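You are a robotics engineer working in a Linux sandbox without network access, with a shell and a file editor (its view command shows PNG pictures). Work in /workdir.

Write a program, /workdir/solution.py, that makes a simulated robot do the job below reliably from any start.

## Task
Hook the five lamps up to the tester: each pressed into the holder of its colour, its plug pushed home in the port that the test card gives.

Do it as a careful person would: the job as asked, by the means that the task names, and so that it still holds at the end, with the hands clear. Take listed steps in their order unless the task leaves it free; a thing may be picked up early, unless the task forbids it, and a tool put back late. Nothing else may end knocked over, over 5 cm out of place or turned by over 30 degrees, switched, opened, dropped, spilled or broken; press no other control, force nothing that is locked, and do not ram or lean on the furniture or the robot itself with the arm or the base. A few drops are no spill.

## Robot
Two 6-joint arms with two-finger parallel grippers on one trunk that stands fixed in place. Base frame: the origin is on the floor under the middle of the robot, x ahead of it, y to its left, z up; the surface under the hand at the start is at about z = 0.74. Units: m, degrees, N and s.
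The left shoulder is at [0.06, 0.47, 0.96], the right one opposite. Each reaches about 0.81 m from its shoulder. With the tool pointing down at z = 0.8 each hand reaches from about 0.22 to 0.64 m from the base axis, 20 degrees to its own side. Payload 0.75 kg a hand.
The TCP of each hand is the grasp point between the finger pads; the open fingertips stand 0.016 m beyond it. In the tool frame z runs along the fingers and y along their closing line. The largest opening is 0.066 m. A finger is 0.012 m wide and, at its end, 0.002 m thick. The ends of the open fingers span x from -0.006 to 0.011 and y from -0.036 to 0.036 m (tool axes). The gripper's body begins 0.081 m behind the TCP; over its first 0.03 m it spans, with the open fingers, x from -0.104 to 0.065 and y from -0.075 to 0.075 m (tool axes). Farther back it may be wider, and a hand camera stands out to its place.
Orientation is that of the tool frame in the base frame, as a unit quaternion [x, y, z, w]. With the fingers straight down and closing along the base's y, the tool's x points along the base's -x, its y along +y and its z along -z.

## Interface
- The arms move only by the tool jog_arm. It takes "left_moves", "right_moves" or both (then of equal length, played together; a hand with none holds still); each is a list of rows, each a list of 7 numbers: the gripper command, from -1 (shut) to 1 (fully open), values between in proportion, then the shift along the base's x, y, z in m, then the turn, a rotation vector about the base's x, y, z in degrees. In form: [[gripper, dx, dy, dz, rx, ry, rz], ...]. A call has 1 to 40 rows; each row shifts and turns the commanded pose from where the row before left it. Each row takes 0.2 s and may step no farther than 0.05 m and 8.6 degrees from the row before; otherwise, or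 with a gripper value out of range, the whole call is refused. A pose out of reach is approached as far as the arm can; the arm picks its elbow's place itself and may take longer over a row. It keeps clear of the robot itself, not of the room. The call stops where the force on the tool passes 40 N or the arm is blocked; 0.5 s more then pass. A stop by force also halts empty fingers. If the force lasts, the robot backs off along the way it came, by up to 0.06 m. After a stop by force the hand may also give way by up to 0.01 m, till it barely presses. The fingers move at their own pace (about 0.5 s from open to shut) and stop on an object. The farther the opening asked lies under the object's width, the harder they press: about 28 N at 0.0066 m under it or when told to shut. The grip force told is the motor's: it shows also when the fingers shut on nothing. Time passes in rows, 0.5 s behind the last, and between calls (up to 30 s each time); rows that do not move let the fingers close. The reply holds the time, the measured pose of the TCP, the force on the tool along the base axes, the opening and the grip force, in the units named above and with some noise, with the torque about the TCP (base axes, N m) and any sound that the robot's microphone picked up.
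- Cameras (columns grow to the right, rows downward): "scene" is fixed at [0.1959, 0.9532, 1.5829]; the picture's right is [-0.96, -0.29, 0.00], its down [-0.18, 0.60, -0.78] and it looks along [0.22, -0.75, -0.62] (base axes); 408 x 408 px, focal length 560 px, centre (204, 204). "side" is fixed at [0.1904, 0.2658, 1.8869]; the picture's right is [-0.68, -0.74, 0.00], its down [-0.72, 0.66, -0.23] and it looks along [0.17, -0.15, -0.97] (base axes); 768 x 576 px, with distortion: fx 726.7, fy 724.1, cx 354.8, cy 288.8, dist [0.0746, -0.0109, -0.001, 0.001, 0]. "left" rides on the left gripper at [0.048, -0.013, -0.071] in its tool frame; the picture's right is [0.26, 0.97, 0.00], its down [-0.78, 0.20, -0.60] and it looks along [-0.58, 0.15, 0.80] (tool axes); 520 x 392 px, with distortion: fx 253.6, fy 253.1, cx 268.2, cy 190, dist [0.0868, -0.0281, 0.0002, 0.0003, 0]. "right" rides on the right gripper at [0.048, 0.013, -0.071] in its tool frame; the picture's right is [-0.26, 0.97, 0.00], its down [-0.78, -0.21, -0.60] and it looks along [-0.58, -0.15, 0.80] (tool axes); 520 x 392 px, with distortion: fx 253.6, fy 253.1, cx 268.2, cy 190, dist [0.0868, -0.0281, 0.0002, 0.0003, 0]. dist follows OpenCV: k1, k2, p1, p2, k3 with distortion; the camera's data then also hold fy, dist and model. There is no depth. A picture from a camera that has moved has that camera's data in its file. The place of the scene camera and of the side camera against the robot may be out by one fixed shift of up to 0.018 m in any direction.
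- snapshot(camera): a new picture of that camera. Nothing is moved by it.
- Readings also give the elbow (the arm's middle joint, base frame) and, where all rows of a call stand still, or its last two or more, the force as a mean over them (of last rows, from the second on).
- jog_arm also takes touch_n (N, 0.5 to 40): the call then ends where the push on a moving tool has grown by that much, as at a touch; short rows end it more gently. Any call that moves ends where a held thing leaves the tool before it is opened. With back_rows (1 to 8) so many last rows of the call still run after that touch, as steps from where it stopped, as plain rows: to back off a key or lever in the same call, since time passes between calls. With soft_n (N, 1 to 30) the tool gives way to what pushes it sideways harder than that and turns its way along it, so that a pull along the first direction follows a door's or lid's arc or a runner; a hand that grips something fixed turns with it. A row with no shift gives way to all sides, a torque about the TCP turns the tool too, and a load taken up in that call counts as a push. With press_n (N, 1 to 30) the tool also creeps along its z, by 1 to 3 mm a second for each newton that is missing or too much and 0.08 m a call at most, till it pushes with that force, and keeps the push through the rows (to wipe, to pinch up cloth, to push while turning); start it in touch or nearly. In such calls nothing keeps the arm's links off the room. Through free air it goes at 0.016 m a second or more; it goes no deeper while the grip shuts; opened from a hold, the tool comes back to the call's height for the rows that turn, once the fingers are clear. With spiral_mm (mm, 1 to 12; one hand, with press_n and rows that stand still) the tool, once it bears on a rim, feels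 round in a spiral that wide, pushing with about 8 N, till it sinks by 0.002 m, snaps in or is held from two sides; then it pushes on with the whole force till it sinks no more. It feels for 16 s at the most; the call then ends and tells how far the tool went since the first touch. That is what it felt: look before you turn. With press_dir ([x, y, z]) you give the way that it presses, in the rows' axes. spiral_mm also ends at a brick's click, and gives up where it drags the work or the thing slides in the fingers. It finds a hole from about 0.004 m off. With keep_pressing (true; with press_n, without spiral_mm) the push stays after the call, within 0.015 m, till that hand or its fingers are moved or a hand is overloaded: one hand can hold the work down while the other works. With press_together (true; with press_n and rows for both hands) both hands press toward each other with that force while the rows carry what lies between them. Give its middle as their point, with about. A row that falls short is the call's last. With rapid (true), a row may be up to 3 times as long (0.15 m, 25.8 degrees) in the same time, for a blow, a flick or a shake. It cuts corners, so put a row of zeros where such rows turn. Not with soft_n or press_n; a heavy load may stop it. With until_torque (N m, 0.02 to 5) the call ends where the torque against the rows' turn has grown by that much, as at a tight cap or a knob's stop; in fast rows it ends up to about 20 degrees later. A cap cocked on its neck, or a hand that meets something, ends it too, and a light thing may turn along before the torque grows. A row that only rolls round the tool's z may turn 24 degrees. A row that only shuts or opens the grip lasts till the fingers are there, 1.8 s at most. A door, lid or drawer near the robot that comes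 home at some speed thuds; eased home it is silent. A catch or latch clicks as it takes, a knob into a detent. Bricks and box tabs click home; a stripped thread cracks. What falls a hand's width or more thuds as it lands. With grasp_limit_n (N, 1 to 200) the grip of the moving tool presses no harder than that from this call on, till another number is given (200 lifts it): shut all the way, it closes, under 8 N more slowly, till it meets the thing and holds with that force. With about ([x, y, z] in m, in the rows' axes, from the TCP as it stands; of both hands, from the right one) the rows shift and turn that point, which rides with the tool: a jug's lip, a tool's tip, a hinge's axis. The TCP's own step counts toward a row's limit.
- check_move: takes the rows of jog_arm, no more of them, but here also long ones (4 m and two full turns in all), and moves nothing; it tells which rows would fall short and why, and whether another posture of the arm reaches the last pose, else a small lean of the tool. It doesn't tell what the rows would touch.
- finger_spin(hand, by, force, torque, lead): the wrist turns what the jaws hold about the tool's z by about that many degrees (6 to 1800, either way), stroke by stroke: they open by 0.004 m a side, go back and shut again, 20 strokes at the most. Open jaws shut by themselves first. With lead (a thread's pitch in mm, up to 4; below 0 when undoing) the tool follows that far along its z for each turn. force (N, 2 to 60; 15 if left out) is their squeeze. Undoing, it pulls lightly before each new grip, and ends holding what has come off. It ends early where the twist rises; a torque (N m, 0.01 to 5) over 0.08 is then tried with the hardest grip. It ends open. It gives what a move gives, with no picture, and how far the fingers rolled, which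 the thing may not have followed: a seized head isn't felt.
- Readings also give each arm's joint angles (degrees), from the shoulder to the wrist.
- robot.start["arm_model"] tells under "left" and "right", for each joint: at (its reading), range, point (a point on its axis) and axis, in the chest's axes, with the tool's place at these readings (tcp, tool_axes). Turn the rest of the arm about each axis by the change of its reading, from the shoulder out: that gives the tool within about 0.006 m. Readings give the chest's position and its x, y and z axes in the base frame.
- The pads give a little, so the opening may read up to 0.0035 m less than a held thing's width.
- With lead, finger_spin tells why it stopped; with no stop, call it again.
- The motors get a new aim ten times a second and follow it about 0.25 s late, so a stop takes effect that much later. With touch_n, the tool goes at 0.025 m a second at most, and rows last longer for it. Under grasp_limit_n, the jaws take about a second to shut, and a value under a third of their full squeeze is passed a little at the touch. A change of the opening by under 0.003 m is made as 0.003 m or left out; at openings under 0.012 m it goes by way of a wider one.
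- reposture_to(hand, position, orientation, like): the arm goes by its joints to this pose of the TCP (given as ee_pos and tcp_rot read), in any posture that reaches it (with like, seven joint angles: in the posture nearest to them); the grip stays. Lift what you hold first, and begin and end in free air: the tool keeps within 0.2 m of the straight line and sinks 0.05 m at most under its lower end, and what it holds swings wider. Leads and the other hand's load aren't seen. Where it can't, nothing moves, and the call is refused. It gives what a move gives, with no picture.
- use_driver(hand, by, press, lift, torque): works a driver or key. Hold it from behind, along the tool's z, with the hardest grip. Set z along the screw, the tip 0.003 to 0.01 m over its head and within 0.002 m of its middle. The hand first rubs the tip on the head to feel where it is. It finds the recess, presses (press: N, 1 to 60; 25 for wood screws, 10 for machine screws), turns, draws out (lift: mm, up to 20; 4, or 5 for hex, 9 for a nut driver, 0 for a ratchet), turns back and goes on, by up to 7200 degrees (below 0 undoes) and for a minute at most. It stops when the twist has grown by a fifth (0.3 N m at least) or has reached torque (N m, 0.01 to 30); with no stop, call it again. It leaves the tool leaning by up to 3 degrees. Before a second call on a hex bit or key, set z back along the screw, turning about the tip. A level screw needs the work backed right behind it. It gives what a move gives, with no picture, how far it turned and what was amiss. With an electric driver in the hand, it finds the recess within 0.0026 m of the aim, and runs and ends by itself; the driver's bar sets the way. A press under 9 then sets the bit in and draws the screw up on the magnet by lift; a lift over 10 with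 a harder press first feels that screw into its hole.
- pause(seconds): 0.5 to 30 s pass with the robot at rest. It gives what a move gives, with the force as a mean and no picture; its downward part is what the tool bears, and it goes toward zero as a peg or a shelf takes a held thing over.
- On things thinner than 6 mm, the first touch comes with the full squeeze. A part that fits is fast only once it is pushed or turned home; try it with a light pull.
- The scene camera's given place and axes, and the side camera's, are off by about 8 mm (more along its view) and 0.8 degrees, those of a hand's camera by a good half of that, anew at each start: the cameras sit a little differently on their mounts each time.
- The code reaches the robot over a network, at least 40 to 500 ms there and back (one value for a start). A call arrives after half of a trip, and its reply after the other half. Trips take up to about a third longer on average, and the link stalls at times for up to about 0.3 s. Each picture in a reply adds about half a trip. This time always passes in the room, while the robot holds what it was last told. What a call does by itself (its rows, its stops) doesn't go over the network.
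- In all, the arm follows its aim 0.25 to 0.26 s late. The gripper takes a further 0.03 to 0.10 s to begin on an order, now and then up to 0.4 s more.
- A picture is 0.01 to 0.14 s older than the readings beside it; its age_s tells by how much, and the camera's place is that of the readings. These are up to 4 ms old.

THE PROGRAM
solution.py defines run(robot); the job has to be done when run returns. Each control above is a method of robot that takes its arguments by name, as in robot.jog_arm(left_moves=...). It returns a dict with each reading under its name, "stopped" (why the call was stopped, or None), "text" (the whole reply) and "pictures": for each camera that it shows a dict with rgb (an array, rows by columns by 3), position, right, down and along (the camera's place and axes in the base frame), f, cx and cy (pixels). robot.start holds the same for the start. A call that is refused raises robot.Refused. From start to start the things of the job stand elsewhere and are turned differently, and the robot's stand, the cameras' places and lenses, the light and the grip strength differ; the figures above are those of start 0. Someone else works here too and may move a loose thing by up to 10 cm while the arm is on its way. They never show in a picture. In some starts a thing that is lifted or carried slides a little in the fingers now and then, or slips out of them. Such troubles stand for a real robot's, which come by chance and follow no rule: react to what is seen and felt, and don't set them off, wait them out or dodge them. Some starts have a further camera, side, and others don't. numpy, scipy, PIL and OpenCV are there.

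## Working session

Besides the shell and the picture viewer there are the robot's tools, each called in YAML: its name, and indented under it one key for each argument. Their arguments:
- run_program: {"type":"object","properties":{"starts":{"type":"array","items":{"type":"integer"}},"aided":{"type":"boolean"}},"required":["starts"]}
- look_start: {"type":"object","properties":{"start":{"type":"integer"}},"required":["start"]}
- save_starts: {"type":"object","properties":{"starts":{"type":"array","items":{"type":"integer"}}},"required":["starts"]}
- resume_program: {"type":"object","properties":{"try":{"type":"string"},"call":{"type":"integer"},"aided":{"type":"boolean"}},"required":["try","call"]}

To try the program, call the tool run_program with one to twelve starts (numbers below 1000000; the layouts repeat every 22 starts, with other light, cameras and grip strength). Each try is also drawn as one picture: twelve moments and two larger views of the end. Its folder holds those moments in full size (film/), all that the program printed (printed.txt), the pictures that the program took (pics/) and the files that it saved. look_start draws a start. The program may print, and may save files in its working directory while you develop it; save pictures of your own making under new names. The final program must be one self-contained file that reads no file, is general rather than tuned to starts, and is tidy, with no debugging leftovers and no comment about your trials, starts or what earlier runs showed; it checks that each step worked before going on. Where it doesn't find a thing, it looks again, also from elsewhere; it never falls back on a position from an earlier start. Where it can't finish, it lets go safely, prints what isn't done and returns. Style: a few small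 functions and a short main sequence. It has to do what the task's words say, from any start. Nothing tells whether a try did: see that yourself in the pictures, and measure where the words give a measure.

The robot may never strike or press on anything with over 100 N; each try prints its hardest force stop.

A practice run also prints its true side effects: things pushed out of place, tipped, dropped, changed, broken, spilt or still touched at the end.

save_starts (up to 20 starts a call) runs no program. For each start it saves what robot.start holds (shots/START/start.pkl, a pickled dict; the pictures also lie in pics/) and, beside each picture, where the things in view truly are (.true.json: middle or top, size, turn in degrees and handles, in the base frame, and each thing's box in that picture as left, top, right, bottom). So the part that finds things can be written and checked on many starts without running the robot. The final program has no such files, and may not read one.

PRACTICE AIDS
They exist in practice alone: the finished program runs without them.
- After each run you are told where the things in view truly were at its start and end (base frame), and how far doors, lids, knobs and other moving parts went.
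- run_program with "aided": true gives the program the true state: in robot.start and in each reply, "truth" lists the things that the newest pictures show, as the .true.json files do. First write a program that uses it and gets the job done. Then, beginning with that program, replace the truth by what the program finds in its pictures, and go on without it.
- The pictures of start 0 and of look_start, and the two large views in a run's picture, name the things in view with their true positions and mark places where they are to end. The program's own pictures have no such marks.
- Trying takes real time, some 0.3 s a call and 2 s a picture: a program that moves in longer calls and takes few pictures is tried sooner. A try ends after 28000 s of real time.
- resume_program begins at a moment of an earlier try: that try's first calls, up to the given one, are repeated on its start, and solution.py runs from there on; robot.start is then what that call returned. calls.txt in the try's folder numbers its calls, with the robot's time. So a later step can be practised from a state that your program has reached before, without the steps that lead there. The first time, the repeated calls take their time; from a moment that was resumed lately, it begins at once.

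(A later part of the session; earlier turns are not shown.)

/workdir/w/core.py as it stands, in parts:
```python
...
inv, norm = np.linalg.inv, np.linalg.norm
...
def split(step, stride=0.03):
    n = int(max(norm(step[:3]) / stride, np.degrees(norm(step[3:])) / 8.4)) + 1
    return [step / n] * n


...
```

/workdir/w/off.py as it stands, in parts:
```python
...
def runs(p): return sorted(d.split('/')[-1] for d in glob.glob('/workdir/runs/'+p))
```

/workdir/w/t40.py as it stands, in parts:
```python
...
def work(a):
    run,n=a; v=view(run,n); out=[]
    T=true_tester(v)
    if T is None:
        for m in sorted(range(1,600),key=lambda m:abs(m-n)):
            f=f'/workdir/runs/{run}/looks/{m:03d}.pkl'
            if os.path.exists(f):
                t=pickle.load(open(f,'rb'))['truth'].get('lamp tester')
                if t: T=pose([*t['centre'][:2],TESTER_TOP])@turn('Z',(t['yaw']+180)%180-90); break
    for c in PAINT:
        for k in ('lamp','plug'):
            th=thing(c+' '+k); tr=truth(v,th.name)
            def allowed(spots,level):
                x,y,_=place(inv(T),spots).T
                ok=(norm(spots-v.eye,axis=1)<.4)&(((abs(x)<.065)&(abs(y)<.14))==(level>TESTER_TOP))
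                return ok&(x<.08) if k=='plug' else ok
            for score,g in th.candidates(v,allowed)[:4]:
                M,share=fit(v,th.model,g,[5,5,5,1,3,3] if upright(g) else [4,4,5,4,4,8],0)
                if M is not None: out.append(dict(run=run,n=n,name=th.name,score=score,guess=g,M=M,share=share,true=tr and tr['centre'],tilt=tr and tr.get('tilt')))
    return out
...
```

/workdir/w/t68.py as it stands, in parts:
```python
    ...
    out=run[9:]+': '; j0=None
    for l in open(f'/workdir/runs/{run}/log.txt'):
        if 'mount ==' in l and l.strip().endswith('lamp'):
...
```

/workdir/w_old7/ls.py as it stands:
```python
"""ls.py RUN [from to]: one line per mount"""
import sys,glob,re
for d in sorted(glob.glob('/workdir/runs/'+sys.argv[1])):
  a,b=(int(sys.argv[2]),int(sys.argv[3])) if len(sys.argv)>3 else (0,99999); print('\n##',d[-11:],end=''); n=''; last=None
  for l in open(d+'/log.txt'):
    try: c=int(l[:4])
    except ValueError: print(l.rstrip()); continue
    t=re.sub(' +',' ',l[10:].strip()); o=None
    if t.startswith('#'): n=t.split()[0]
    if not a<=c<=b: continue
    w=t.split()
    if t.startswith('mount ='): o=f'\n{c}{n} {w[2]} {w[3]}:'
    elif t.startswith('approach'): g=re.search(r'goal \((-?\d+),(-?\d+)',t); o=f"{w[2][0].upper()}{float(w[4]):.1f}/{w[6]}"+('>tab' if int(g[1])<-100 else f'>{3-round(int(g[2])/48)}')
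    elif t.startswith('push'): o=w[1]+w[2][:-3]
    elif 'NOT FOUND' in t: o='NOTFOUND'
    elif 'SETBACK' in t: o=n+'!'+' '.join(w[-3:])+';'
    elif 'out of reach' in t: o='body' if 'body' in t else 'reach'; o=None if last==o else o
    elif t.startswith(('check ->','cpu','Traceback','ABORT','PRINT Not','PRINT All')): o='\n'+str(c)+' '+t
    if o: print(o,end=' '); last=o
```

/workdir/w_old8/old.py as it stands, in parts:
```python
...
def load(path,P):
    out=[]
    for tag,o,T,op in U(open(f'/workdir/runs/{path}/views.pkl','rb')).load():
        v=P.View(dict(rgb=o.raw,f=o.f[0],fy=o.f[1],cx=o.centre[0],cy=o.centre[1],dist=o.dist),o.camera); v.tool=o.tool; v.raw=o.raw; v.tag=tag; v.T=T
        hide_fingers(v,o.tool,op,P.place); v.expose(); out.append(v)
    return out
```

run_program:
  starts: [0,4,5,6,7,8,9,10,12,13,14,16]
  aided: true

```text
start 0: the program ran to its end; ended at 1748 s after 681 calls; force stops 1, the hardest at 40 N; side effects: none; picture: runs/036_start0/film.png
truly, at the start (base frame, m): orange lamp lead middle [0.454, 0.211, 0.747]; orange plate lamp middle [0.583, 0.267, 0.774], turned -88.0 degrees; orange lamp plug middle [0.42, 0.06, 0.746], turned -89.0 degrees; red lamp lead middle [0.446, -0.164, 0.747]; red plate lamp middle [0.598, -0.192, 0.774], turned -91.0 degrees; red lamp plug middle [0.376, -0.042, 0.746], turned -98.0 degrees; white lamp lead middle [0.413, 0.363, 0.747]; white plate lamp middle [0.578, 0.377, 0.774], turned -88.0 degrees; white lamp plug middle [0.302, 0.276, 0.746], turned 64.0 degrees; blue lamp lead middle [0.431, -0.236, 0.747]; blue plate lamp middle [0.597, -0.247, 0.774], turned -91.0 degrees; blue lamp plug middle [0.319, -0.151, 0.746], turned 122.0 degrees; green lamp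 lead middle [0.429, 0.291, 0.747]; green plate lamp middle [0.58, 0.322, 0.774], turned -88.0 degrees; green lamp plug middle [0.361, 0.168, 0.746], turned -80.0 degrees; brown kit mailer front wall middle [0.322, 0.84, 0.741], turned to 0.0 degrees (shut 90.0, open 0.0)
truly, at the end (base frame, m): orange lamp lead middle [0.427, 0.13, 0.765]; orange plate lamp middle [0.539, 0.144, 0.807], turned -97.0 degrees; orange lamp plug middle [0.471, 0.048, 0.766], turned 90.0 degrees; red lamp lead middle [0.483, 0.109, 0.792]; red plate lamp middle [0.539, 0.096, 0.807], turned -55.0 degrees; red lamp plug middle [0.47, 0.144, 0.766], turned -94.0 degrees; white lamp lead middle [0.431, 0.035, 0.791]; white plate lamp middle [0.539, 0.048, 0.807], turned -116.0 degrees; white lamp plug middle [0.47, -0.047, 0.766], turned -88.0 degrees; blue lamp lead middle [0.371, 0.009, 0.77]; blue plate lamp middle [0.539, 0.0, 0.807], turned -72.0 degrees; blue lamp plug middle [0.232, 0.027, 0.696], turned 106.0 degrees; green lamp lead middle [0.381, 0.005, 0.77]; green plate lamp middle [0.539, -0.048, 0.807], turned -127.0 degrees; green lamp plug middle [0.228, 0.013, 0.709], turned 1.0 degrees; fixings packet middle [0.385, 0.52, 0.75], turned -4.0 degrees
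truly, parts that move: brown kit mailer front wall turns from 90 (shut) to 0 (open) degrees: 0 at the start, 0 to 0 on the way, 0 at the end

start 4: the program ran to its end; ended at 1402 s after 555 calls; force stops 0; side effects: none; picture: runs/036_start4/film.png
truly, at the start (base frame, m): orange lamp lead middle [0.391, 0.066, 0.747]; orange plate lamp middle [0.511, 0.139, 0.774], turned -80.0 degrees; orange lamp plug middle [0.378, -0.088, 0.746], turned -82.0 degrees; red lamp lead middle [0.317, -0.296, 0.747]; red plate lamp middle [0.461, -0.352, 0.774], turned -102.0 degrees; red lamp plug middle [0.271, -0.163, 0.746], turned -109.0 degrees; white lamp lead middle [0.329, 0.211, 0.747]; white plate lamp middle [0.492, 0.248, 0.774], turned -80.0 degrees; white lamp plug middle [0.231, 0.11, 0.746], turned 72.0 degrees; blue lamp lead middle [0.289, -0.364, 0.747]; blue plate lamp middle [0.45, -0.406, 0.774], turned -102.0 degrees; blue lamp plug middle [0.195, -0.259, 0.746], turned 111.0 degrees; green lamp lead middle [0.355, 0.143, 0.747]; green plate lamp middle [0.501, 0.193, 0.774], turned -80.0 degrees; green lamp plug middle [0.305, 0.011, 0.746], turned -72.0 degrees; lamp tester middle [0.491, -0.154, 0.768], turned -82.0 degrees
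truly, at the end (base frame, m): orange lamp lead middle [0.351, 0.02, 0.76]; orange plate lamp middle [0.484, -0.057, 0.807], turned -103.0 degrees; orange lamp plug middle [0.212, 0.121, 0.746], turned -109.0 degrees; red lamp lead middle [0.372, -0.115, 0.764]; red plate lamp middle [0.49, -0.105, 0.807], turned -83.0 degrees; red lamp plug middle [0.415, -0.066, 0.766], turned 120.0 degrees; white lamp lead middle [0.4, -0.179, 0.78]; white plate lamp middle [0.496, -0.152, 0.807], turned -98.0 degrees; white lamp plug middle [0.439, -0.256, 0.766], turned -78.0 degrees; blue lamp lead middle [0.379, -0.181, 0.777]; blue plate lamp middle [0.502, -0.2, 0.807], turned -61.0 degrees; blue lamp plug middle [0.422, -0.113, 0.766], turned 96.0 degrees; green lamp lead middle [0.422, -0.19, 0.768]; green plate lamp middle [0.508, -0.247, 0.807], turned -125.0 degrees; green lamp plug middle [0.435, -0.208, 0.766], turned -79.0 degrees; brown kit mailer right outer wall middle [0.315, 0.478, 0.741], turned to 0.0 degrees (shut 90.0, open 0.0)
truly, parts that move: brown kit mailer right outer wall turns from 90 (shut) to 0 (open) degrees: 0 at the start, 0 to 0 on the way, 0 at the end; brown kit mailer right front ear turns from 90 (shut) to 0 (open) degrees: -0 at the start, -0 to -0 on the way, -0 at the end; brown kit mailer right wall top turns from 90 (shut) to 0 (open) degrees: 0 at the start, 0 to 0 on the way, 0 at the end; brown kit mailer right back ear turns from 90 (shut) to 0 (open) degrees: 0 at the start, 0 to 0 on the way, 0 at the end

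start 5: the program ran to its end; ended at 1259 s after 482 calls; force stops 0; side effects: none; picture: runs/036_start5/film.png
truly, at the start (base frame, m): orange lamp lead middle [0.348, 0.126, 0.747]; orange plate lamp middle [0.479, 0.174, 0.774], turned -91.0 degrees; orange lamp plug middle [0.305, -0.023, 0.746], turned -93.0 degrees; red lamp lead middle [0.318, -0.203, 0.747]; red plate lamp middle [0.472, -0.214, 0.774], turned -85.0 degrees; red lamp plug middle [0.235, -0.089, 0.746], turned -92.0 degrees; white lamp lead middle [0.316, 0.28, 0.747]; white plate lamp middle [0.482, 0.284, 0.774], turned -91.0 degrees; white lamp plug middle [0.2, 0.2, 0.746], turned 61.0 degrees; blue lamp lead middle [0.311, -0.276, 0.747]; blue plate lamp middle [0.477, -0.269, 0.774], turned -85.0 degrees; blue lamp plug middle [0.19, -0.203, 0.746], turned 128.0 degrees; green lamp lead middle [0.327, 0.208, 0.747]; green plate lamp middle [0.481, 0.229, 0.774], turned -91.0 degrees; green lamp plug middle [0.252, 0.089, 0.746], turned -84.0 degrees; lamp tester middle [0.427, -0.018, 0.768], turned -96.0 degrees
truly, at the end (base frame, m): orange lamp lead middle [0.322, 0.058, 0.762]; orange plate lamp middle [0.438, 0.077, 0.807], turned -89.0 degrees; orange lamp plug middle [0.359, -0.011, 0.766], turned 40.0 degrees; red lamp lead middle [0.338, 0.031, 0.781]; red plate lamp middle [0.433, 0.029, 0.807], turned -71.0 degrees; red lamp plug middle [0.37, 0.085, 0.766], turned -98.0 degrees; white lamp lead middle [0.329, -0.02, 0.787]; white plate lamp middle [0.427, -0.018, 0.807], turned -111.0 degrees; white lamp plug middle [0.348, -0.106, 0.766], turned -95.0 degrees; blue lamp lead middle [0.433, -0.014, 0.797]; blue plate lamp middle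 [0.422, -0.066, 0.807], turned -91.0 degrees; blue lamp plug middle [0.497, -0.031, 0.75], turned -27.0 degrees; green lamp lead middle [0.306, -0.074, 0.776]; green plate lamp middle [0.416, -0.114, 0.807], turned -138.0 degrees; green lamp plug middle [0.353, -0.058, 0.766], turned 86.0 degrees; fixings packet middle [0.285, 0.47, 0.75], turned -4.0 degrees

start 6: the program ran to its end; ended at 1272 s after 476 calls; force stops 0; side effects: lamp red lead is still touched; picture: runs/036_start6/film.png
truly, at the start (base frame, m): orange lamp lead middle [0.386, 0.071, 0.747]; orange plate lamp middle [0.505, 0.146, 0.774], turned -79.0 degrees; orange lamp plug middle [0.375, -0.083, 0.746], turned -81.0 degrees; red lamp lead middle [0.371, -0.197, 0.747]; red plate lamp middle [0.512, -0.26, 0.774], turned -105.0 degrees; red lamp plug middle [0.332, -0.061, 0.746], turned -112.0 degrees; white lamp lead middle [0.323, 0.215, 0.747]; white plate lamp middle [0.484, 0.254, 0.774], turned -79.0 degrees; white lamp plug middle [0.226, 0.113, 0.746], turned 73.0 degrees; blue lamp lead middle [0.34, -0.263, 0.747]; blue plate lamp middle [0.498, -0.313, 0.774], turned -105.0 degrees; blue lamp plug middle [0.251, -0.153, 0.746], turned 108.0 degrees; green lamp lead middle [0.349, 0.147, 0.747]; green plate lamp middle [0.495, 0.2, 0.774], turned -79.0 degrees; green lamp plug middle [0.301, 0.015, 0.746], turned -72.0 degrees; lamp tester middle [0.507, -0.058, 0.768], turned -102.0 degrees
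truly, at the end (base frame, m): orange lamp lead middle [0.411, 0.04, 0.764]; orange plate lamp middle [0.528, 0.036, 0.807], turned -105.0 degrees; orange lamp plug middle [0.44, -0.042, 0.766], turned -98.0 degrees; red lamp lead middle [0.405, 0.016, 0.765]; red plate lamp middle [0.518, -0.011, 0.807], turned -86.0 degrees; red lamp plug middle [0.461, 0.051, 0.766], turned -106.0 degrees; white lamp lead middle [0.343, -0.016, 0.774]; white plate lamp middle [0.507, -0.057, 0.807], turned -120.0 degrees; white lamp plug middle [0.178, -0.001, 0.723], turned 32.0 degrees; blue lamp lead middle [0.388, -0.046, 0.77]; blue plate lamp middle [0.497, -0.104, 0.807], turned -94.0 degrees; blue lamp plug middle [0.451, 0.005, 0.765], turned 77.0 degrees; green lamp lead middle [0.403, -0.081, 0.763]; green plate lamp middle [0.486, -0.151, 0.807], turned -121.0 degrees; green lamp plug middle [0.43, -0.09, 0.766], turned -177.0 degrees; lamp rack middle [0.492, 0.205, 0.751], turned -80.0 degrees
truly, parts that move: brown kit mailer right inner wall turns from 90 (shut) to 0 (open) degrees: 0 at the start, 0 to 0 on the way, 0 at the end

start 7: the program ran to its end; ended at 1166 s after 459 calls; force stops 0; side effects: none; picture: runs/036_start7/film.png
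truly, at the start (base frame, m): orange lamp lead middle [0.352, 0.174, 0.747]; orange plate lamp middle [0.471, 0.25, 0.774], turned -79.0 degrees; orange lamp plug middle [0.342, 0.02, 0.746], turned -80.0 degrees; red lamp lead middle [0.319, -0.159, 0.747]; red plate lamp middle [0.473, -0.179, 0.774], turned -88.0 degrees; red lamp plug middle [0.243, -0.041, 0.746], turned -95.0 degrees; white lamp lead middle [0.288, 0.318, 0.747]; white plate lamp middle [0.45, 0.358, 0.774], turned -79.0 degrees; white lamp plug middle [0.192, 0.215, 0.746], turned 73.0 degrees; blue lamp lead middle [0.308, -0.231, 0.747]; blue plate lamp middle [0.475, -0.234, 0.774], turned -88.0 degrees; blue lamp plug middle [0.192, -0.152, 0.746], turned 125.0 degrees; green lamp lead middle [0.315, 0.25, 0.747]; green plate lamp middle [0.46, 0.304, 0.774], turned -79.0 degrees; green lamp plug middle [0.267, 0.118, 0.746], turned -71.0 degrees; lamp rack middle [0.46, 0.304, 0.751], turned -79.0 degrees
truly, at the end (base frame, m): orange lamp lead middle [0.385, 0.11, 0.764]; orange plate lamp middle [0.497, 0.13, 0.807], turned -87.0 degrees; orange lamp plug middle [0.431, 0.032, 0.766], turned 58.0 degrees; red lamp lead middle [0.403, 0.053, 0.772]; red plate lamp middle [0.498, 0.082, 0.807], turned -50.0 degrees; red lamp plug middle [0.427, 0.128, 0.766], turned -92.0 degrees; white lamp lead middle [0.412, -0.034, 0.772]; white plate lamp middle [0.5, 0.034, 0.807], turned -114.0 degrees; white lamp plug middle [0.434, -0.064, 0.766], turned -88.0 degrees; blue lamp lead middle [0.386, 0.004, 0.769]; blue plate lamp middle [0.501, -0.014, 0.807], turned -69.0 degrees; blue lamp plug middle [0.43, 0.08, 0.766], turned -96.0 degrees; green lamp lead middle [0.401, -0.047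, 0.768]; green plate lamp middle [0.502, -0.062, 0.807], turned -117.0 degrees; green lamp plug middle [0.432, -0.016, 0.766], turned -89.0 degrees; gold bolt pot middle [0.375, -0.545, 0.769], turned 21.0 degrees

start 8: the program ran to its end; ended at 1586 s after 640 calls; force stops 1, the hardest at 40 N; side effects: none; picture: runs/036_start8/film.png
truly, at the start (base frame, m): orange lamp lead middle [0.379, 0.059, 0.747]; orange plate lamp middle [0.515, 0.093, 0.774], turned -98.0 degrees; orange lamp plug middle [0.32, -0.083, 0.746], turned -99.0 degrees; red lamp lead middle [0.353, -0.275, 0.747]; red plate lamp middle [0.505, -0.306, 0.774], turned -92.0 degrees; red lamp plug middle [0.286, -0.151, 0.746], turned -99.0 degrees; white lamp lead middle [0.364, 0.217, 0.747]; white plate lamp middle [0.53, 0.202, 0.774], turned -98.0 degrees; white lamp plug middle [0.24, 0.15, 0.746], turned 55.0 degrees; blue lamp lead middle [0.337, -0.346, 0.747]; blue plate lamp middle [0.502, -0.361, 0.774], turned -92.0 degrees; blue lamp plug middle [0.226, -0.258, 0.746], turned 121.0 degrees; green lamp lead middle [0.368, 0.143, 0.747]; green plate lamp middle [0.522, 0.147, 0.774], turned -98.0 degrees; green lamp plug middle [0.28, 0.033, 0.746], turned -90.0 degrees; lamp rack middle [0.504, -0.333, 0.751], turned -92.0 degrees
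truly, at the end (base frame, m): orange lamp lead middle [0.327, -0.019, 0.765]; orange plate lamp middle [0.421, 0.002, 0.807], turned -96.0 degrees; orange lamp plug middle [0.377, -0.107, 0.766], turned -76.0 degrees; red lamp lead middle [0.358, -0.078, 0.775]; red plate lamp middle [0.432, -0.045, 0.807], turned -68.0 degrees; red lamp plug middle [0.354, -0.014, 0.766], turned -106.0 degrees; white lamp lead middle [0.299, -0.016, 0.776]; white plate lamp middle [0.443, -0.091, 0.807], turned -147.0 degrees; white lamp plug middle [0.184, 0.014, 0.679], turned 61.0 degrees; blue lamp lead middle [0.328, -0.129, 0.775]; blue plate lamp middle [0.455, -0.138, 0.807], turned -64.0 degrees; blue lamp plug middle [0.365, -0.06, 0.766], turned 102.0 degrees; green lamp lead middle [0.386, -0.143, 0.765]; green plate lamp middle [0.466, -0.185, 0.807], turned -108.0 degrees; green lamp plug middle [0.387, -0.154, 0.766], turned -68.0 degrees; brown kit mailer right front ear middle [0.273, 0.535, 0.741], turned to -0.0 degrees (shut 90.0, open 0.0)
truly, parts that move: brown kit mailer right front ear turns from 90 (shut) to 0 (open) degrees: -0 at the start, -0 to -0 on the way, -0 at the end

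start 9: the program ran to its end; ended at 1036 s after 444 calls; force stops 1, the hardest at 40 N; side effects: none; picture: runs/036_start9/film.png
truly, at the start (base frame, m): orange lamp lead middle [0.454, 0.171, 0.747]; orange plate lamp middle [0.593, 0.188, 0.774], turned -104.0 degrees; orange lamp plug middle [0.379, 0.036, 0.746], turned -106.0 degrees; red lamp lead middle [0.384, -0.252, 0.747]; red plate lamp middle [0.537, -0.276, 0.774], turned -90.0 degrees; red lamp plug middle [0.312, -0.132, 0.746], turned -97.0 degrees; white lamp lead middle [0.458, 0.328, 0.747]; white plate lamp middle [0.621, 0.295, 0.774], turned -104.0 degrees; white lamp plug middle [0.327, 0.276, 0.746], turned 48.0 degrees; blue lamp lead middle [0.371, -0.324, 0.747]; blue plate lamp middle [0.538, -0.331, 0.774], turned -90.0 degrees; blue lamp plug middle [0.257, -0.242, 0.746], turned 123.0 degrees; green lamp lead middle [0.453, 0.255, 0.747]; green plate lamp middle [0.607, 0.241, 0.774], turned -104.0 degrees; green lamp plug middle [0.353, 0.156, 0.746], turned -97.0 degrees; lamp tester middle [0.533, -0.059, 0.768], turned -105.0 degrees
truly, at the end (base frame, m): orange lamp lead middle [0.457, 0.058, 0.765]; orange plate lamp middle [0.558, 0.034, 0.807], turned -134.0 degrees; orange lamp plug middle [0.467, -0.041, 0.766], turned 75.0 degrees; red lamp lead middle [0.439, 0.001, 0.764]; red plate lamp middle [0.545, -0.013, 0.807], turned -63.0 degrees; red lamp plug middle [0.492, 0.051, 0.766], turned 75.0 degrees; white lamp lead middle [0.447, -0.087, 0.773]; white plate lamp middle [0.533, -0.059, 0.807], turned -152.0 degrees; white lamp plug middle [0.442, -0.134, 0.766], turned 75.0 degrees; blue lamp lead middle [0.417, -0.057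, 0.773]; blue plate lamp middle [0.521, -0.105, 0.807], turned -68.0 degrees; blue lamp plug middle [0.479, 0.005, 0.766], turned 75.0 degrees; green lamp lead middle [0.424, -0.085, 0.769]; green plate lamp middle [0.509, -0.152, 0.807], turned -141.0 degrees; green lamp plug middle [0.455, -0.088, 0.766], turned -107.0 degrees; brown kit mailer right inner wall middle [0.365, 0.508, 0.741], turned to 0.0 degrees (shut 90.0, open 0.0)
truly, parts that move: brown kit mailer right inner wall turns from 90 (shut) to 0 (open) degrees: 0 at the start, 0 to 0 on the way, 0 at the end

start 10: the program ran to its end; ended at 1628 s after 681 calls; force stops 0; side effects: none; picture: runs/036_start10/film.png
truly, at the start (base frame, m): orange lamp lead middle [0.411, -0.034, 0.747]; orange plate lamp middle [0.543, 0.016, 0.774], turned -91.0 degrees; orange lamp plug middle [0.369, -0.182, 0.746], turned -92.0 degrees; red lamp lead middle [0.468, -0.357, 0.747]; red plate lamp middle [0.623, -0.36, 0.774], turned -82.0 degrees; red lamp plug middle [0.38, -0.248, 0.746], turned -89.0 degrees; white lamp lead middle [0.378, 0.121, 0.747]; white plate lamp middle [0.545, 0.126, 0.774], turned -91.0 degrees; white lamp plug middle [0.263, 0.04, 0.746], turned 61.0 degrees; blue lamp lead middle [0.466, -0.43, 0.747]; blue plate lamp middle [0.631, -0.414, 0.774], turned -82.0 degrees; blue lamp plug middle [0.341, -0.364, 0.746], turned 131.0 degrees; green lamp lead middle [0.39, 0.048, 0.747]; green plate lamp middle [0.544, 0.071, 0.774], turned -91.0 degrees; green lamp plug middle [0.316, -0.071, 0.746], turned -83.0 degrees; lamp rack middle [0.544, 0.071, 0.751], turned -91.0 degrees
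truly, at the end (base frame, m): orange lamp lead middle [0.38, -0.044, 0.77]; orange plate lamp middle [0.503, -0.058, 0.807], turned -115.0 degrees; orange lamp plug middle [0.403, -0.121, 0.766], turned -108.0 degrees; red lamp lead middle [0.383, -0.087, 0.769]; red plate lamp middle [0.485, -0.103, 0.807], turned -98.0 degrees; red lamp plug middle [0.44, -0.032, 0.766], turned 30.0 degrees; white lamp lead middle [0.358, -0.146, 0.784]; white plate lamp middle [0.466, -0.147, 0.807], turned -132.0 degrees; white lamp plug middle [0.365, -0.21, 0.766], turned -102.0 degrees; blue lamp lead middle [0.303, -0.182, 0.756]; blue plate lamp middle [0.351, -0.173, 0.751], turned 167.0 degrees; blue lamp plug middle [0.285, -0.323, 0.746], turned -114.0 degrees; green lamp lead middle [0.369, -0.186, 0.771]; green plate lamp middle [0.43, -0.236, 0.807], turned 146.0 degrees; green lamp plug middle [0.385, -0.165, 0.766], turned 67.0 degrees; lamp tester middle [0.466, -0.147, 0.768], turned -113.0 degrees
truly, parts that move: brown kit mailer right front ear turns from 90 (shut) to 0 (open) degrees: -0 at the start, -0 to -0 on the way, -0 at the end

start 12: the program ran to its end; ended at 1154 s after 498 calls; force stops 3, the hardest at 42 N; side effects: none; picture: runs/036_start12/film.png
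truly, at the start (base frame, m): orange lamp lead middle [0.438, 0.05, 0.747]; orange plate lamp middle [0.578, 0.063, 0.774], turned -106.0 degrees; orange lamp plug middle [0.359, -0.083, 0.746], turned -108.0 degrees; red lamp lead middle [0.505, -0.309, 0.747]; red plate lamp middle [0.647, -0.369, 0.774], turned -104.0 degrees; red lamp plug middle [0.463, -0.175, 0.746], turned -111.0 degrees; white lamp lead middle [0.447, 0.207, 0.747]; white plate lamp middle [0.608, 0.169, 0.774], turned -106.0 degrees; white lamp plug middle [0.314, 0.159, 0.746], turned 46.0 degrees; blue lamp lead middle [0.475, -0.376, 0.747]; blue plate lamp middle [0.634, -0.423, 0.774], turned -104.0 degrees; blue lamp plug middle [0.384, -0.268, 0.746], turned 109.0 degrees; green lamp lead middle [0.439, 0.134, 0.747]; green plate lamp middle [0.593, 0.116, 0.774], turned -106.0 degrees; green lamp plug middle [0.337, 0.038, 0.746], turned -98.0 degrees; brown kit mailer middle [0.415, 0.64, 0.741], turned -90.0 degrees
truly, at the end (base frame, m): orange lamp lead middle [0.469, -0.146, 0.774]; orange plate lamp middle [0.543, -0.065, 0.807], turned -30.0 degrees; orange lamp plug middle [0.498, -0.174, 0.766], turned 154.0 degrees; red lamp lead middle [0.44, -0.138, 0.765]; red plate lamp middle [0.554, -0.112, 0.807], turned -80.0 degrees; red lamp plug middle [0.476, -0.08, 0.766], turned 103.0 degrees; white lamp lead middle [0.5, -0.264, 0.772]; white plate lamp middle [0.564, -0.159, 0.807], turned 10.0 degrees; white lamp plug middle [0.519, -0.267, 0.766], turned 109.0 degrees; blue lamp lead middle [0.46, -0.196, 0.762]; blue plate lamp middle [0.575, -0.206, 0.807], turned -78.0 degrees; blue lamp plug middle [0.487, -0.127, 0.766], turned 104.0 degrees; green lamp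 lead middle [0.478, -0.244, 0.763]; green plate lamp middle [0.586, -0.252, 0.807], turned -92.0 degrees; green lamp plug middle [0.507, -0.221, 0.766], turned -82.0 degrees; brown kit mailer right front ear middle [0.323, 0.485, 0.741], turned to -0.0 degrees (shut 90.0, open 0.0)
truly, parts that move: brown kit mailer right front ear turns from 90 (shut) to 0 (open) degrees: -0 at the start, -0 to -0 on the way, -0 at the end

start 13: the program ran to its end; ended at 957 s after 401 calls; force stops 0; side effects: none; picture: runs/036_start13/film.png
truly, at the start (base frame, m): orange lamp lead middle [0.375, 0.116, 0.747]; orange plate lamp middle [0.507, 0.163, 0.774], turned -92.0 degrees; orange lamp plug middle [0.33, -0.032, 0.746], turned -93.0 degrees; red lamp lead middle [0.382, -0.25, 0.747]; red plate lamp middle [0.536, -0.236, 0.774], turned -76.0 degrees; red lamp plug middle [0.282, -0.151, 0.746], turned -83.0 degrees; white lamp lead middle [0.345, 0.271, 0.747]; white plate lamp middle [0.511, 0.272, 0.774], turned -92.0 degrees; white lamp plug middle [0.228, 0.192, 0.746], turned 60.0 degrees; blue lamp lead middle [0.387, -0.323, 0.747]; blue plate lamp middle [0.55, -0.29, 0.774], turned -76.0 degrees; blue lamp plug middle [0.256, -0.271, 0.746], turned 137.0 degrees; green lamp lead middle [0.355, 0.198, 0.747]; green plate lamp middle [0.509, 0.218, 0.774], turned -92.0 degrees; green lamp plug middle [0.279, 0.08, 0.746], turned -84.0 degrees; lamp rack middle [0.509, 0.218, 0.751], turned -92.0 degrees
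truly, at the end (base frame, m): orange lamp lead middle [0.352, 0.078, 0.765]; orange plate lamp middle [0.466, 0.072, 0.807], turned -105.0 degrees; orange lamp plug middle [0.38, -0.008, 0.766], turned 54.0 degrees; red lamp lead middle [0.386, 0.045, 0.777]; red plate lamp middle [0.457, 0.025, 0.807], turned -65.0 degrees; red lamp plug middle [0.397, 0.086, 0.767], turned -101.0 degrees; white lamp lead middle [0.342, -0.013, 0.776]; white plate lamp middle [0.447, -0.022, 0.807], turned -125.0 degrees; white lamp plug middle [0.36, -0.102, 0.766], turned -101.0 degrees; blue lamp lead middle [0.331, -0.029, 0.769]; blue plate lamp middle [0.437, -0.069, 0.807], turned -72.0 degrees; blue lamp plug middle [0.389, 0.039, 0.765], turned -114.0 degrees; green lamp lead middle [0.337, -0.074, 0.772]; green plate lamp middle [0.427, -0.116, 0.807], turned -136.0 degrees; green lamp plug middle [0.37, -0.055, 0.766], turned -102.0 degrees; brown kit mailer right inner wall middle [0.315, 0.508, 0.741], turned to 0.0 degrees (shut 90.0, open 0.0)
truly, parts that move: brown kit mailer right inner wall turns from 90 (shut) to 0 (open) degrees: 0 at the start, 0 to 0 on the way, 0 at the end

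start 14: the program ran to its end; ended at 1259 s after 495 calls; force stops 0; side effects: none; picture: runs/036_start14/film.png
truly, at the start (base frame, m): orange lamp lead middle [0.413, 0.236, 0.747]; orange plate lamp middle [0.539, 0.298, 0.774], turned -86.0 degrees; orange lamp plug middle [0.385, 0.084, 0.746], turned -87.0 degrees; red lamp lead middle [0.461, -0.18, 0.747]; red plate lamp middle [0.612, -0.146, 0.774], turned -68.0 degrees; red lamp plug middle [0.349, -0.095, 0.746], turned -75.0 degrees; white lamp lead middle [0.366, 0.387, 0.747]; white plate lamp middle [0.531, 0.407, 0.774], turned -86.0 degrees; white lamp plug middle [0.259, 0.295, 0.746], turned 67.0 degrees; blue lamp lead middle [0.475, -0.252, 0.747]; blue plate lamp middle [0.632, -0.197, 0.774], turned -68.0 degrees; blue lamp plug middle [0.339, -0.218, 0.746], turned 145.0 degrees; green lamp lead middle [0.385, 0.316, 0.747]; green plate lamp middle [0.535, 0.353, 0.774], turned -86.0 degrees; green lamp plug middle [0.322, 0.19, 0.746], turned -78.0 degrees; lamp rack middle [0.535, 0.353, 0.751], turned -86.0 degrees
truly, at the end (base frame, m): orange lamp lead middle [0.389, 0.154, 0.765]; orange plate lamp middle [0.505, 0.16, 0.807], turned -107.0 degrees; orange lamp plug middle [0.427, 0.072, 0.766], turned 42.0 degrees; red lamp lead middle [0.41, 0.108, 0.776]; red plate lamp middle [0.5, 0.113, 0.807], turned -35.0 degrees; red lamp plug middle [0.438, 0.168, 0.766], turned -101.0 degrees; white lamp lead middle [0.386, 0.063, 0.781]; white plate lamp middle [0.495, 0.065, 0.807], turned -116.0 degrees; white lamp plug middle [0.417, -0.023, 0.766], turned -95.0 degrees; blue lamp lead middle [0.382, 0.039, 0.774]; blue plate lamp middle [0.49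, 0.017, 0.807], turned -58.0 degrees; blue lamp plug middle [0.432, 0.12, 0.766], turned -17.0 degrees; green lamp lead middle [0.394, 0.025, 0.772]; green plate lamp middle [0.485, -0.031, 0.807], turned -129.0 degrees; green lamp plug middle [0.422, 0.025, 0.766], turned -97.0 degrees; fixings packet middle [0.335, 0.52, 0.75], turned -4.0 degrees

start 16: the program ran to its end; ended at 1189 s after 501 calls; force stops 0; side effects: none; picture: runs/036_start16/film.png
truly, at the start (base frame, m): orange lamp lead middle [0.375, 0.17, 0.747]; orange plate lamp middle [0.508, 0.217, 0.774], turned -92.0 degrees; orange lamp plug middle [0.331, 0.022, 0.746], turned -93.0 degrees; red lamp lead middle [0.323, -0.151, 0.747]; red plate lamp middle [0.477, -0.166, 0.774], turned -86.0 degrees; red lamp plug middle [0.243, -0.035, 0.746], turned -93.0 degrees; white lamp lead middle [0.345, 0.324, 0.747]; white plate lamp middle [0.511, 0.327, 0.774], turned -92.0 degrees; white lamp plug middle [0.228, 0.245, 0.746], turned 61.0 degrees; blue lamp lead middle [0.314, -0.224, 0.747]; blue plate lamp middle [0.481, -0.221, 0.774], turned -86.0 degrees; blue lamp plug middle [0.195, -0.149, 0.746], turned 127.0 degrees; green lamp lead middle [0.356, 0.252, 0.747]; green plate lamp middle [0.509, 0.272, 0.774], turned -92.0 degrees; green lamp plug middle [0.28, 0.133, 0.746], turned -84.0 degrees; lamp rack middle [0.509, 0.272, 0.751], turned -92.0 degrees
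truly, at the end (base frame, m): orange lamp lead middle [0.344, 0.067, 0.783]; orange plate lamp middle [0.435, 0.118, 0.807], turned -117.0 degrees; orange lamp plug middle [0.36, 0.027, 0.766], turned -67.0 degrees; red lamp lead middle [0.348, 0.098, 0.776]; red plate lamp middle [0.431, 0.07, 0.807], turned -68.0 degrees; red lamp plug middle [0.366, 0.122, 0.766], turned -86.0 degrees; white lamp lead middle [0.334, 0.016, 0.792]; white plate lamp middle [0.428, 0.022, 0.807], turned -120.0 degrees; white lamp plug middle [0.353, -0.069, 0.766], turned -91.0 degrees; blue lamp lead middle [0.477, -0.012, 0.792]; blue plate lamp middle [0.425, -0.026, 0.807], turned -77.0 degrees; blue lamp plug middle [0.501, -0.005, 0.746], turned -60.0 degrees; green lamp lead middle [0.306, -0.037, 0.767]; green plate lamp middle [0.422, -0.074, 0.807], turned -120.0 degrees; green lamp plug middle [0.356, -0.021, 0.766], turned -95.0 degrees; fixings packet middle [0.285, 0.47, 0.75], turned -4.0 degrees
```

```bash
cd /workdir/w; python3 ls.py '036*' | cut -c1-230
```

```text
## /036_start0
30#12 orange lamp: L0.5/115>1 SNAP11 
54#17 orange plug: L0.9/25>3 SNAP11 
90#24 red lamp: R3.3/150>2 LAID #29miss SNAP16 
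135#32 red plug: R0.9/180>tab #35STOP #35!arm was stopped; R1.5/170>tab L1.4/30>1 FAIL13 L1.2/20>1 SNAP13 
226#50 green lamp: L1.9/135>5 LAID SNAP16 
256#55 green plug: NOTFOUND 
341#88 blue lamp: R1.4/135>4 LAID FAIL22 L1.7/130>4 SNAP13 
393#96 blue plug: NOTFOUND 
484#129 white lamp: L1.1/125>3 LAID SNAP11 
513#134 white plug: L1.9/25>5 #141!reach the tester; FAIL19 R1.9/30>5 SNAP20 
585 check -> ['blue plug', 'green plug'] 
585#147 green plug: NOTFOUND 
671#180 blue plug: 
681 ABORT 
681 cpu 318 
## 036_start10
33#13 red lamp: R0.6/115>2 SNAP13 
62#18 red plug: R0.6/-15>tab R0.6/0>tab R0.6/25>1 #34!reach the tester; SNAP11 
125#34 green lamp: R3.8/135>5 reach LAID #45!where it was; #47!where it was; R1.5/145>5 SNAP20 
201#53 green plug: R0.7/25>4 SNAP11 
238#60 white lamp: L5.2/145>1 R0.6/120>3 SNAP11 
289#70 white plug: L0.7/25>tab R0.7/30>5 SNAP11 
344#80 orange lamp: R1.7/120>1 reach LAID SNAP13 
373#85 orange plug: R0.6/25>3 SNAP11 
408#92 blue lamp: R0.8/115>4 #97miss #100miss #103miss #106miss #109miss R1.8/140>4 R2.5/150>4 #123miss #126miss #129miss #132miss #136miss R3.4/150>4 #144miss #147miss #150miss #153miss #156miss #159!where it was; #161!where it w
681 ABORT 
681 cpu 393 
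## 036_start12
33#13 red lamp: R0.8/115>2 SNAP16 
59#18 red plug: R0.6/25>1 #25!reach the tester; SNAP13 
93#25 blue lamp: R0.6/115>4 SNAP16 
123#30 blue plug: R0.6/30>2 #37!reach the tester; SNAP13 
154#37 white lamp: L6.9/150>1 R1.2/140>3 LAID SNAP13 
219#53 white plug: R0.8/20>5 SNAP13 
259#60 green lamp: L3.0/140>1 R1.1/120>5 reach LAID SNAP22 
327#73 green plug: R1.4/20>4 #80STOP SNAP11 
364#80 orange lamp: L3.0/140>1 reach LAID #85miss #85STOP R1.4/135>1 #92STOP FAIL24 R7.1/145>1 SNAP9 
453#95 orange plug: R0.9/25>3 SNAP15 
497 check -> [] 
498 PRINT All five lamps are hooked up. 
498 cpu 220 
## 036_start13
36#14 orange lamp: L0.5/115>1 SNAP16 
62#19 orange plug: L0.9/25>3 SNAP11 
102#26 green lamp: L1.5/135>5 LAID SNAP9 
131#31 green plug: L0.8/25>4 SNAP15 
170#38 red lamp: R1.0/115>2 LAID SNAP9 
200#43 red plug: R1.1/180>tab L0.9/35>1 SNAP19 
256#54 white lamp: L0.8/125>3 LAID SNAP13 
285#59 white plug: L2.1/25>5 SNAP16 
329#66 blue lamp: R0.6/115>4 SNAP13 
357#71 blue plug: R1.4/25>2 SNAP11 
400 check -> [] 
401 PRINT All five lamps are hooked up. 
401 cpu 185 
## 036_start14
20#8 orange lamp: L0.5/115>1 SNAP16 
47#13 orange plug: L0.8/25>3 SNAP13 
82#20 green lamp: L1.1/125>5 LAID SNAP13 
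114#25 green plug: L0.8/25>4 SNAP13 
151#32 red lamp: R2.6/140>2 LAID SNAP16 
183#37 red plug: R0.6/180>tab L0.8/25>1 #43!was not gripped; L1.7/35>1 SNAP13 
255#52 white lamp: L0.7/115>3 LAID SNAP13 
284#57 white plug: L1.3/25>5 #64!reach the tester; SNAP11 
317#64 blue lamp: R1.2/120>4 reach LAID SNAP13 
357#69 blue plug: R1.1/10>tab R0.6/-15>tab L1.4/25>2 SNAP13 
494 check -> [] 
495 PRINT All five lamps are hooked up. 
495 cpu 232 
## 036_start16
41#16 red lamp: R1.0/125>2 LAID SNAP13 
70#21 red plug: R1.7/25>1 #27miss #31!reach the tester; SNAP13 
113#31 green lamp: L1.4/135>5 LAID SNAP11 
143#36 green plug: L0.8/25>4 SNAP9 
177#43 orange lamp: L1.1/110>1 LAID SNAP16 
211#49 orange plug: L0.5/25>3 SNAP13 
249#56 blue lamp: R1.0/115>4 reach LAID SNAP11 
284#61 blue plug: NOTFOUND 
352#94 white lamp: L0.6/115>3 LAID SNAP16 
383#99 white plug: L2.2/25>5 SNAP18 
426 check -> ['blue plug'] 
426#108 blue plug: NOTFOUND 
500 check -> ['blue plug'] 
501 PRINT Not done: blue plug 
501 cpu 325 
## /036_start4
20#9 green lamp: L1.4/130>1 R0.9/115>5 SNAP13 
67#19 green plug: R0.7/25>4 SNAP11 
101#26 red lamp: R0.6/115>2 SNAP16 
129#31 red plug: R0.5/30>1 #38!reach the tester; FAIL13 R1.2/20>1 #42!reach the tester; SNAP11 
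184#42 white lamp: L1.4/135>1 R0.8/115>3 SNAP11 
235#52 white plug: R1.9/25>5 FAIL15 R1.6/35>5 SNAP11 
300#63 orange lamp: L1.2/130>1 LAID SNAP23 
335#68 orange plug: NOTFOUND 
407#101 blue lamp: R0.9/115>4 LAID SNAP11 
437#106 blue plug: R0.6/25>2 SNAP13 
478 check -> ['orange plug'] 
478#114 orange plug: NOTFOUND 
554 check -> ['orange plug'] 
555 PRINT Not done: orange plug 
555 cpu 357 
## /036_start5
30#12 orange lamp: L0.6/115>1 SNAP11 
54#17 orange plug: L0.8/25>3 SNAP11 
95#24 red lamp: R1.0/115>2 LAID SNAP11 
126#29 red plug: R3.3/25>1 #36!reach the tester; SNAP11 
155#36 white lamp: L0.8/125>3 LAID SNAP13 
185#41 white plug: L2.9/25>5 SNAP15 
222#48 green lamp: L1.5/135>5 LAID SNAP20 
255#53 green plug: L1.0/25>4 SNAP18 
297#60 blue lamp: R0.7/115>4 reach LAID SNAP13 
333#65 blue plug: NOTFOUND 
407 check -> ['blue plug'] 
407#100 blue plug: NOTFOUND 
481 check -> ['blue plug'] 
482 PRINT Not done: blue plug 
482 cpu 299 
## /036_start6
20#8 red lamp: R1.2/130>2 SNAP13 
46#13 red plug: R1.7/30>1 #20!reach the tester; SNAP13 
77#20 orange lamp: L0.8/125>1 SNAP11 
104#25 orange plug: L1.4/30>3 SNAP11 
147#32 green lamp: L1.4/135>3 R0.8/120>5 LAID SNAP11 
198#42 green plug: R1.0/30>4 SNAP13 
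241#50 blue lamp: R0.6/115>4 LAID SNAP11 
271#55 blue plug: R2.4/30>2 SNAP17 
313#62 white lamp: L1.8/135>3 LAID SNAP6 
342#67 white plug: L1.9/25>5 #76!was not gripped; R2.4/195>tab #93!was not gripped; #101!where it was; #108!where it was; R1.5/25>5 #117!the white plug; 
476 ABORT 
476 cpu 378 
## /036_start7
20#8 orange lamp: L0.5/115>1 SNAP16 
46#13 orange plug: L0.8/25>3 SNAP15 
87#20 green lamp: L1.6/130>5 LAID SNAP22 
122#25 green plug: L1.0/25>4 SNAP13 
160#32 white lamp: L0.9/125>3 LAID SNAP16 
191#37 white plug: L0.5/170>tab L1.3/30>5 #47!reach the tester; SNAP13 
239#47 blue lamp: R0.9/125>4 LAID SNAP16 
270#52 blue plug: R2.3/30>2 #59STOP FAIL24 #64STOP FAIL22 L0.9/30>2 SNAP21 
376#68 red lamp: R2.3/140>2 SNAP18 
403#73 red plug: R0.6/25>tab L1.2/30>1 SNAP11 
458 check -> [] 
459 PRINT All five lamps are hooked up. 
459 cpu 194 
## /036_start8
24#10 red lamp: R0.6/115>2 SNAP11 
51#16 red plug: R0.8/30>1 #23!reach the tester; FAIL18 L1.2/30>1 SNAP13 
115#27 green lamp: L1.3/115>1 R1.0/125>5 SNAP11 
163#37 green plug: R0.9/25>4 #44STOP SNAP15 
203#44 orange lamp: L0.9/120>1 SNAP9 
228#49 orange plug: L1.9/30>3 #55miss #58miss #63miss #67miss #73STOP R1.0/20>3 SNAP13 
359#81 blue lamp: R0.5/115>4 LAID SNAP16 
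392#86 blue plug: R1.6/30>2 SNAP11 
431#93 white lamp: L1.8/120>3 LAID SNAP9 
460#98 white plug: NOTFOUND 
549 check -> ['white plug'] 
549#133 white plug: NOTFOUND 
639 check -> ['white plug'] 
640 PRINT Not done: white plug 
640 cpu 423 
## /036_start9
20#8 green lamp: L1.6/120>2 R1.4/135>5 reach LAID SNAP11 
75#18 green plug: L0.8/180>tab R0.8/25>4 SNAP13 
132#28 orange lamp: L1.0/120>1 SNAP13 
163#33 orange plug: L1.1/30>3 SNAP13 
199#40 red lamp: R1.1/115>2 LAID #45STOP FAIL22 R2.0/125>2 SNAP6 
253#48 red plug: L1.2/25>1 SNAP13 
290#55 white lamp: L1.9/135>3 LAID SNAP13 
320#60 white plug: R1.8/25>5 SNAP11 
364#69 blue lamp: R0.8/120>4 LAID SNAP11 
392#74 blue plug: R1.3/30>2 SNAP18 
443 check -> [] 
444 PRINT All five lamps are hooked up. 
444 cpu 193 
```

```bash
cd /workdir/w; cat > t69.py <<'E'
from off import *
for run in runs(sys.argv[1]):
    L=open(f'/workdir/runs/{run}/log.txt').read().split('\n'); out=run[9:]+': '; pend=None; n=0
    for l in L:
        t=l[10:].strip()
        if t.startswith('#'): n=int(t.split()[0][1:])
        if t.startswith('mount ='): col,kind=t.split()[-2:]
        if t.startswith(('laid','left (')): pend=(t[:4],[float(x) for x in re.findall(r'-?\d+',t)],col)
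        if t.startswith('find ->') and pend and kind=='plug' and col==pend[2]:
            tr=None
            for m in range(n,n-33 if 'NOT' in t else n-1,-1):
                d=pickle.load(open(f'/workdir/runs/{run}/looks/{m:03d}.pkl','rb'))['truth']
                if col+' lamp plug' in d: tr=d[col+' lamp plug']
                if col+' plate lamp' in d: H=np.array(d[col+' plate lamp']['centre'])
            f=[float(x) for x in re.findall(r'-?\d+',t.split(' true')[0])]
            p=pend[1]; s=f"{col[0]}{'*' if pend[0]=='laid' else '-'}({p[0]/10:.0f},{p[1]/10:.0f} h{p[3]:.0f})>"
            if tr:
                c=np.array(tr['centre']); s+=f"({c[0]*100:.0f},{c[1]*100:.0f},{c[2]*1000-746:.0f} h{f[3] if f else 999:.0f} t{tr['tilt']-90})"
                try: s+=f"r{norm((c-H)[:2])*100:.0f}"
                except NameError: pass
            out+=s+'; '; pend=None
            try: del H
            except NameError: pass
    print(out.replace('h999','NF'))
E
python3 t69.py '036*'
```

```text
0: o-(42,4 h-83)>(41,6,0 h-74 t0)r15; r*(27,-3 h-153)>(30,-4,0 h164 t0)r27; g*(25,3 h164)>(23,2,-45 NF t-70)r31; b*(26,8 h164)>(24,3,-53 NF t-82)r30; w*(46,32 h104)>(45,33,0 h119 t0)r30; 
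10: r-(34,-24 h96)>(38,-25,0 h132 t0)r18; g-(26,-6 h132)>(25,-7,0 h153 t0)r30; w-(26,3 h138)>(27,3,0 h-171 t0)r30; o*(38,-35 h-118)>(38,-33,2 h-114 t-11)r29; 
12: r-(48,-16 h76)>(46,-18,0 h95 t0)r12; b-(40,-26 h77)>(39,-27,0 h87 t0)r20; w*(28,-14 h175)>(34,-14,0 h82 t0)r23; g*(30,-23 h175)>(29,-20,0 h-163 t0)r30; o-(27,1 h165)>(31,2,0 h153 t0)r25; 
13: o-(34,-3 h-89)>(33,-3,0 h-82 t0)r17; g*(41,17 h92)>(39,19,0 h67 t0)r31; r*(32,-24 h-118)>(29,-24,0 h-110 t0)r32; w*(38,26 h102)>(36,27,0 h114 t0)r30; b-(27,-26 h107)>(25,-27,0 h172 t0)r27; 
14: o-(40,5 h-88)>(39,8,0 h-83 t0)r14; g*(45,24 h94)>(43,27,5 h129 t-24)r30; r*(29,-10 h-137)>(30,-13,0 h-158 t0)r31; w*(41,33 h103)>(39,34,0 h120 t0)r29; b*(42,28 h103)>(45,-13,0 h20 t0)r15; 
16: r*(36,-22 h-102)>(32,-25,0 h-86 t0)r33; g*(33,20 h107)>(31,19,0 h64 t0)r29; o*(26,34 h123)>(30,29,0 h69 t0)r22; b*(38,25 h98)>(50,-0,0 NF t0)r8; w*(37,28 h105)>(35,29,0 h123 t0)r27; 
4: g-(33,-1 h127)>(29,-1,0 h139 t0)r32; r-(28,-14 h76)>(27,-16,0 h117 t0)r22; w-(29,6 h134)>(26,6,0 h155 t0)r32; o*(24,13 h143)>(21,12,0 NF t0)r32; b*(31,4 h128)>(31,3,0 h95 t0)r29; 
5: o-(32,-2 h-93)>(31,-2,0 h-81 t0)r16; r*(32,-25 h-113)>(29,-25,0 h-117 t0)r31; w*(38,28 h97)>(35,27,0 h118 t0)r30; g*(37,17 h97)>(34,16,0 h64 t0)r29; b*(38,21 h97)>(50,-3,4 NF t-9)r8; 
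6: r-(33,-4 h76)>(33,-6,0 h107 t0)r19; o-(38,-9 h-72)>(38,-8,0 h-84 t0)r19; g*(25,2 h145)>(23,4,0 h155 t0)r32; b*(26,7 h146)>(25,8,0 h120 t0)r31; w*(24,7 h156)>(18,-0,-23 h-120 t-49)r33; 
7: o-(34,-0 h-81)>(34,2,0 h-90 t0)r19; g*(42,21 h105)>(41,24,0 h83 t0)r31; w*(37,29 h114)>(36,31,0 h138 t0)r31; b*(25,-18 h-146)>(24,-18,0 h178 t0)r32; r-(25,-5 h-158)>(25,-3,0 h152 t0)r28; 
8: r-(30,-13 h90)>(29,-15,0 h135 t0)r20; g-(29,3 h129)>(27,2,0 h168 t0)r29; o-(32,-9 h-95)>(32,-8,0 h-100 t0)r18; b*(26,9 h132)>(27,8,0 h94 t0)r29; w*(25,14 h132)>(18,1,-67 NF t-88)r28; 
9: g*(28,2 h142)>(31,5,1 h173 t-5)r29; o-(38,2 h-102)>(37,4,0 h-111 t0)r19; r*(27,8 h157)>(26,9,0 h152 t0)r31; w*(25,4 h156)>(26,8,0 h158 t0)r31; b*(26,3 h152)>(25,3,0 h132 t0)r31; 
```

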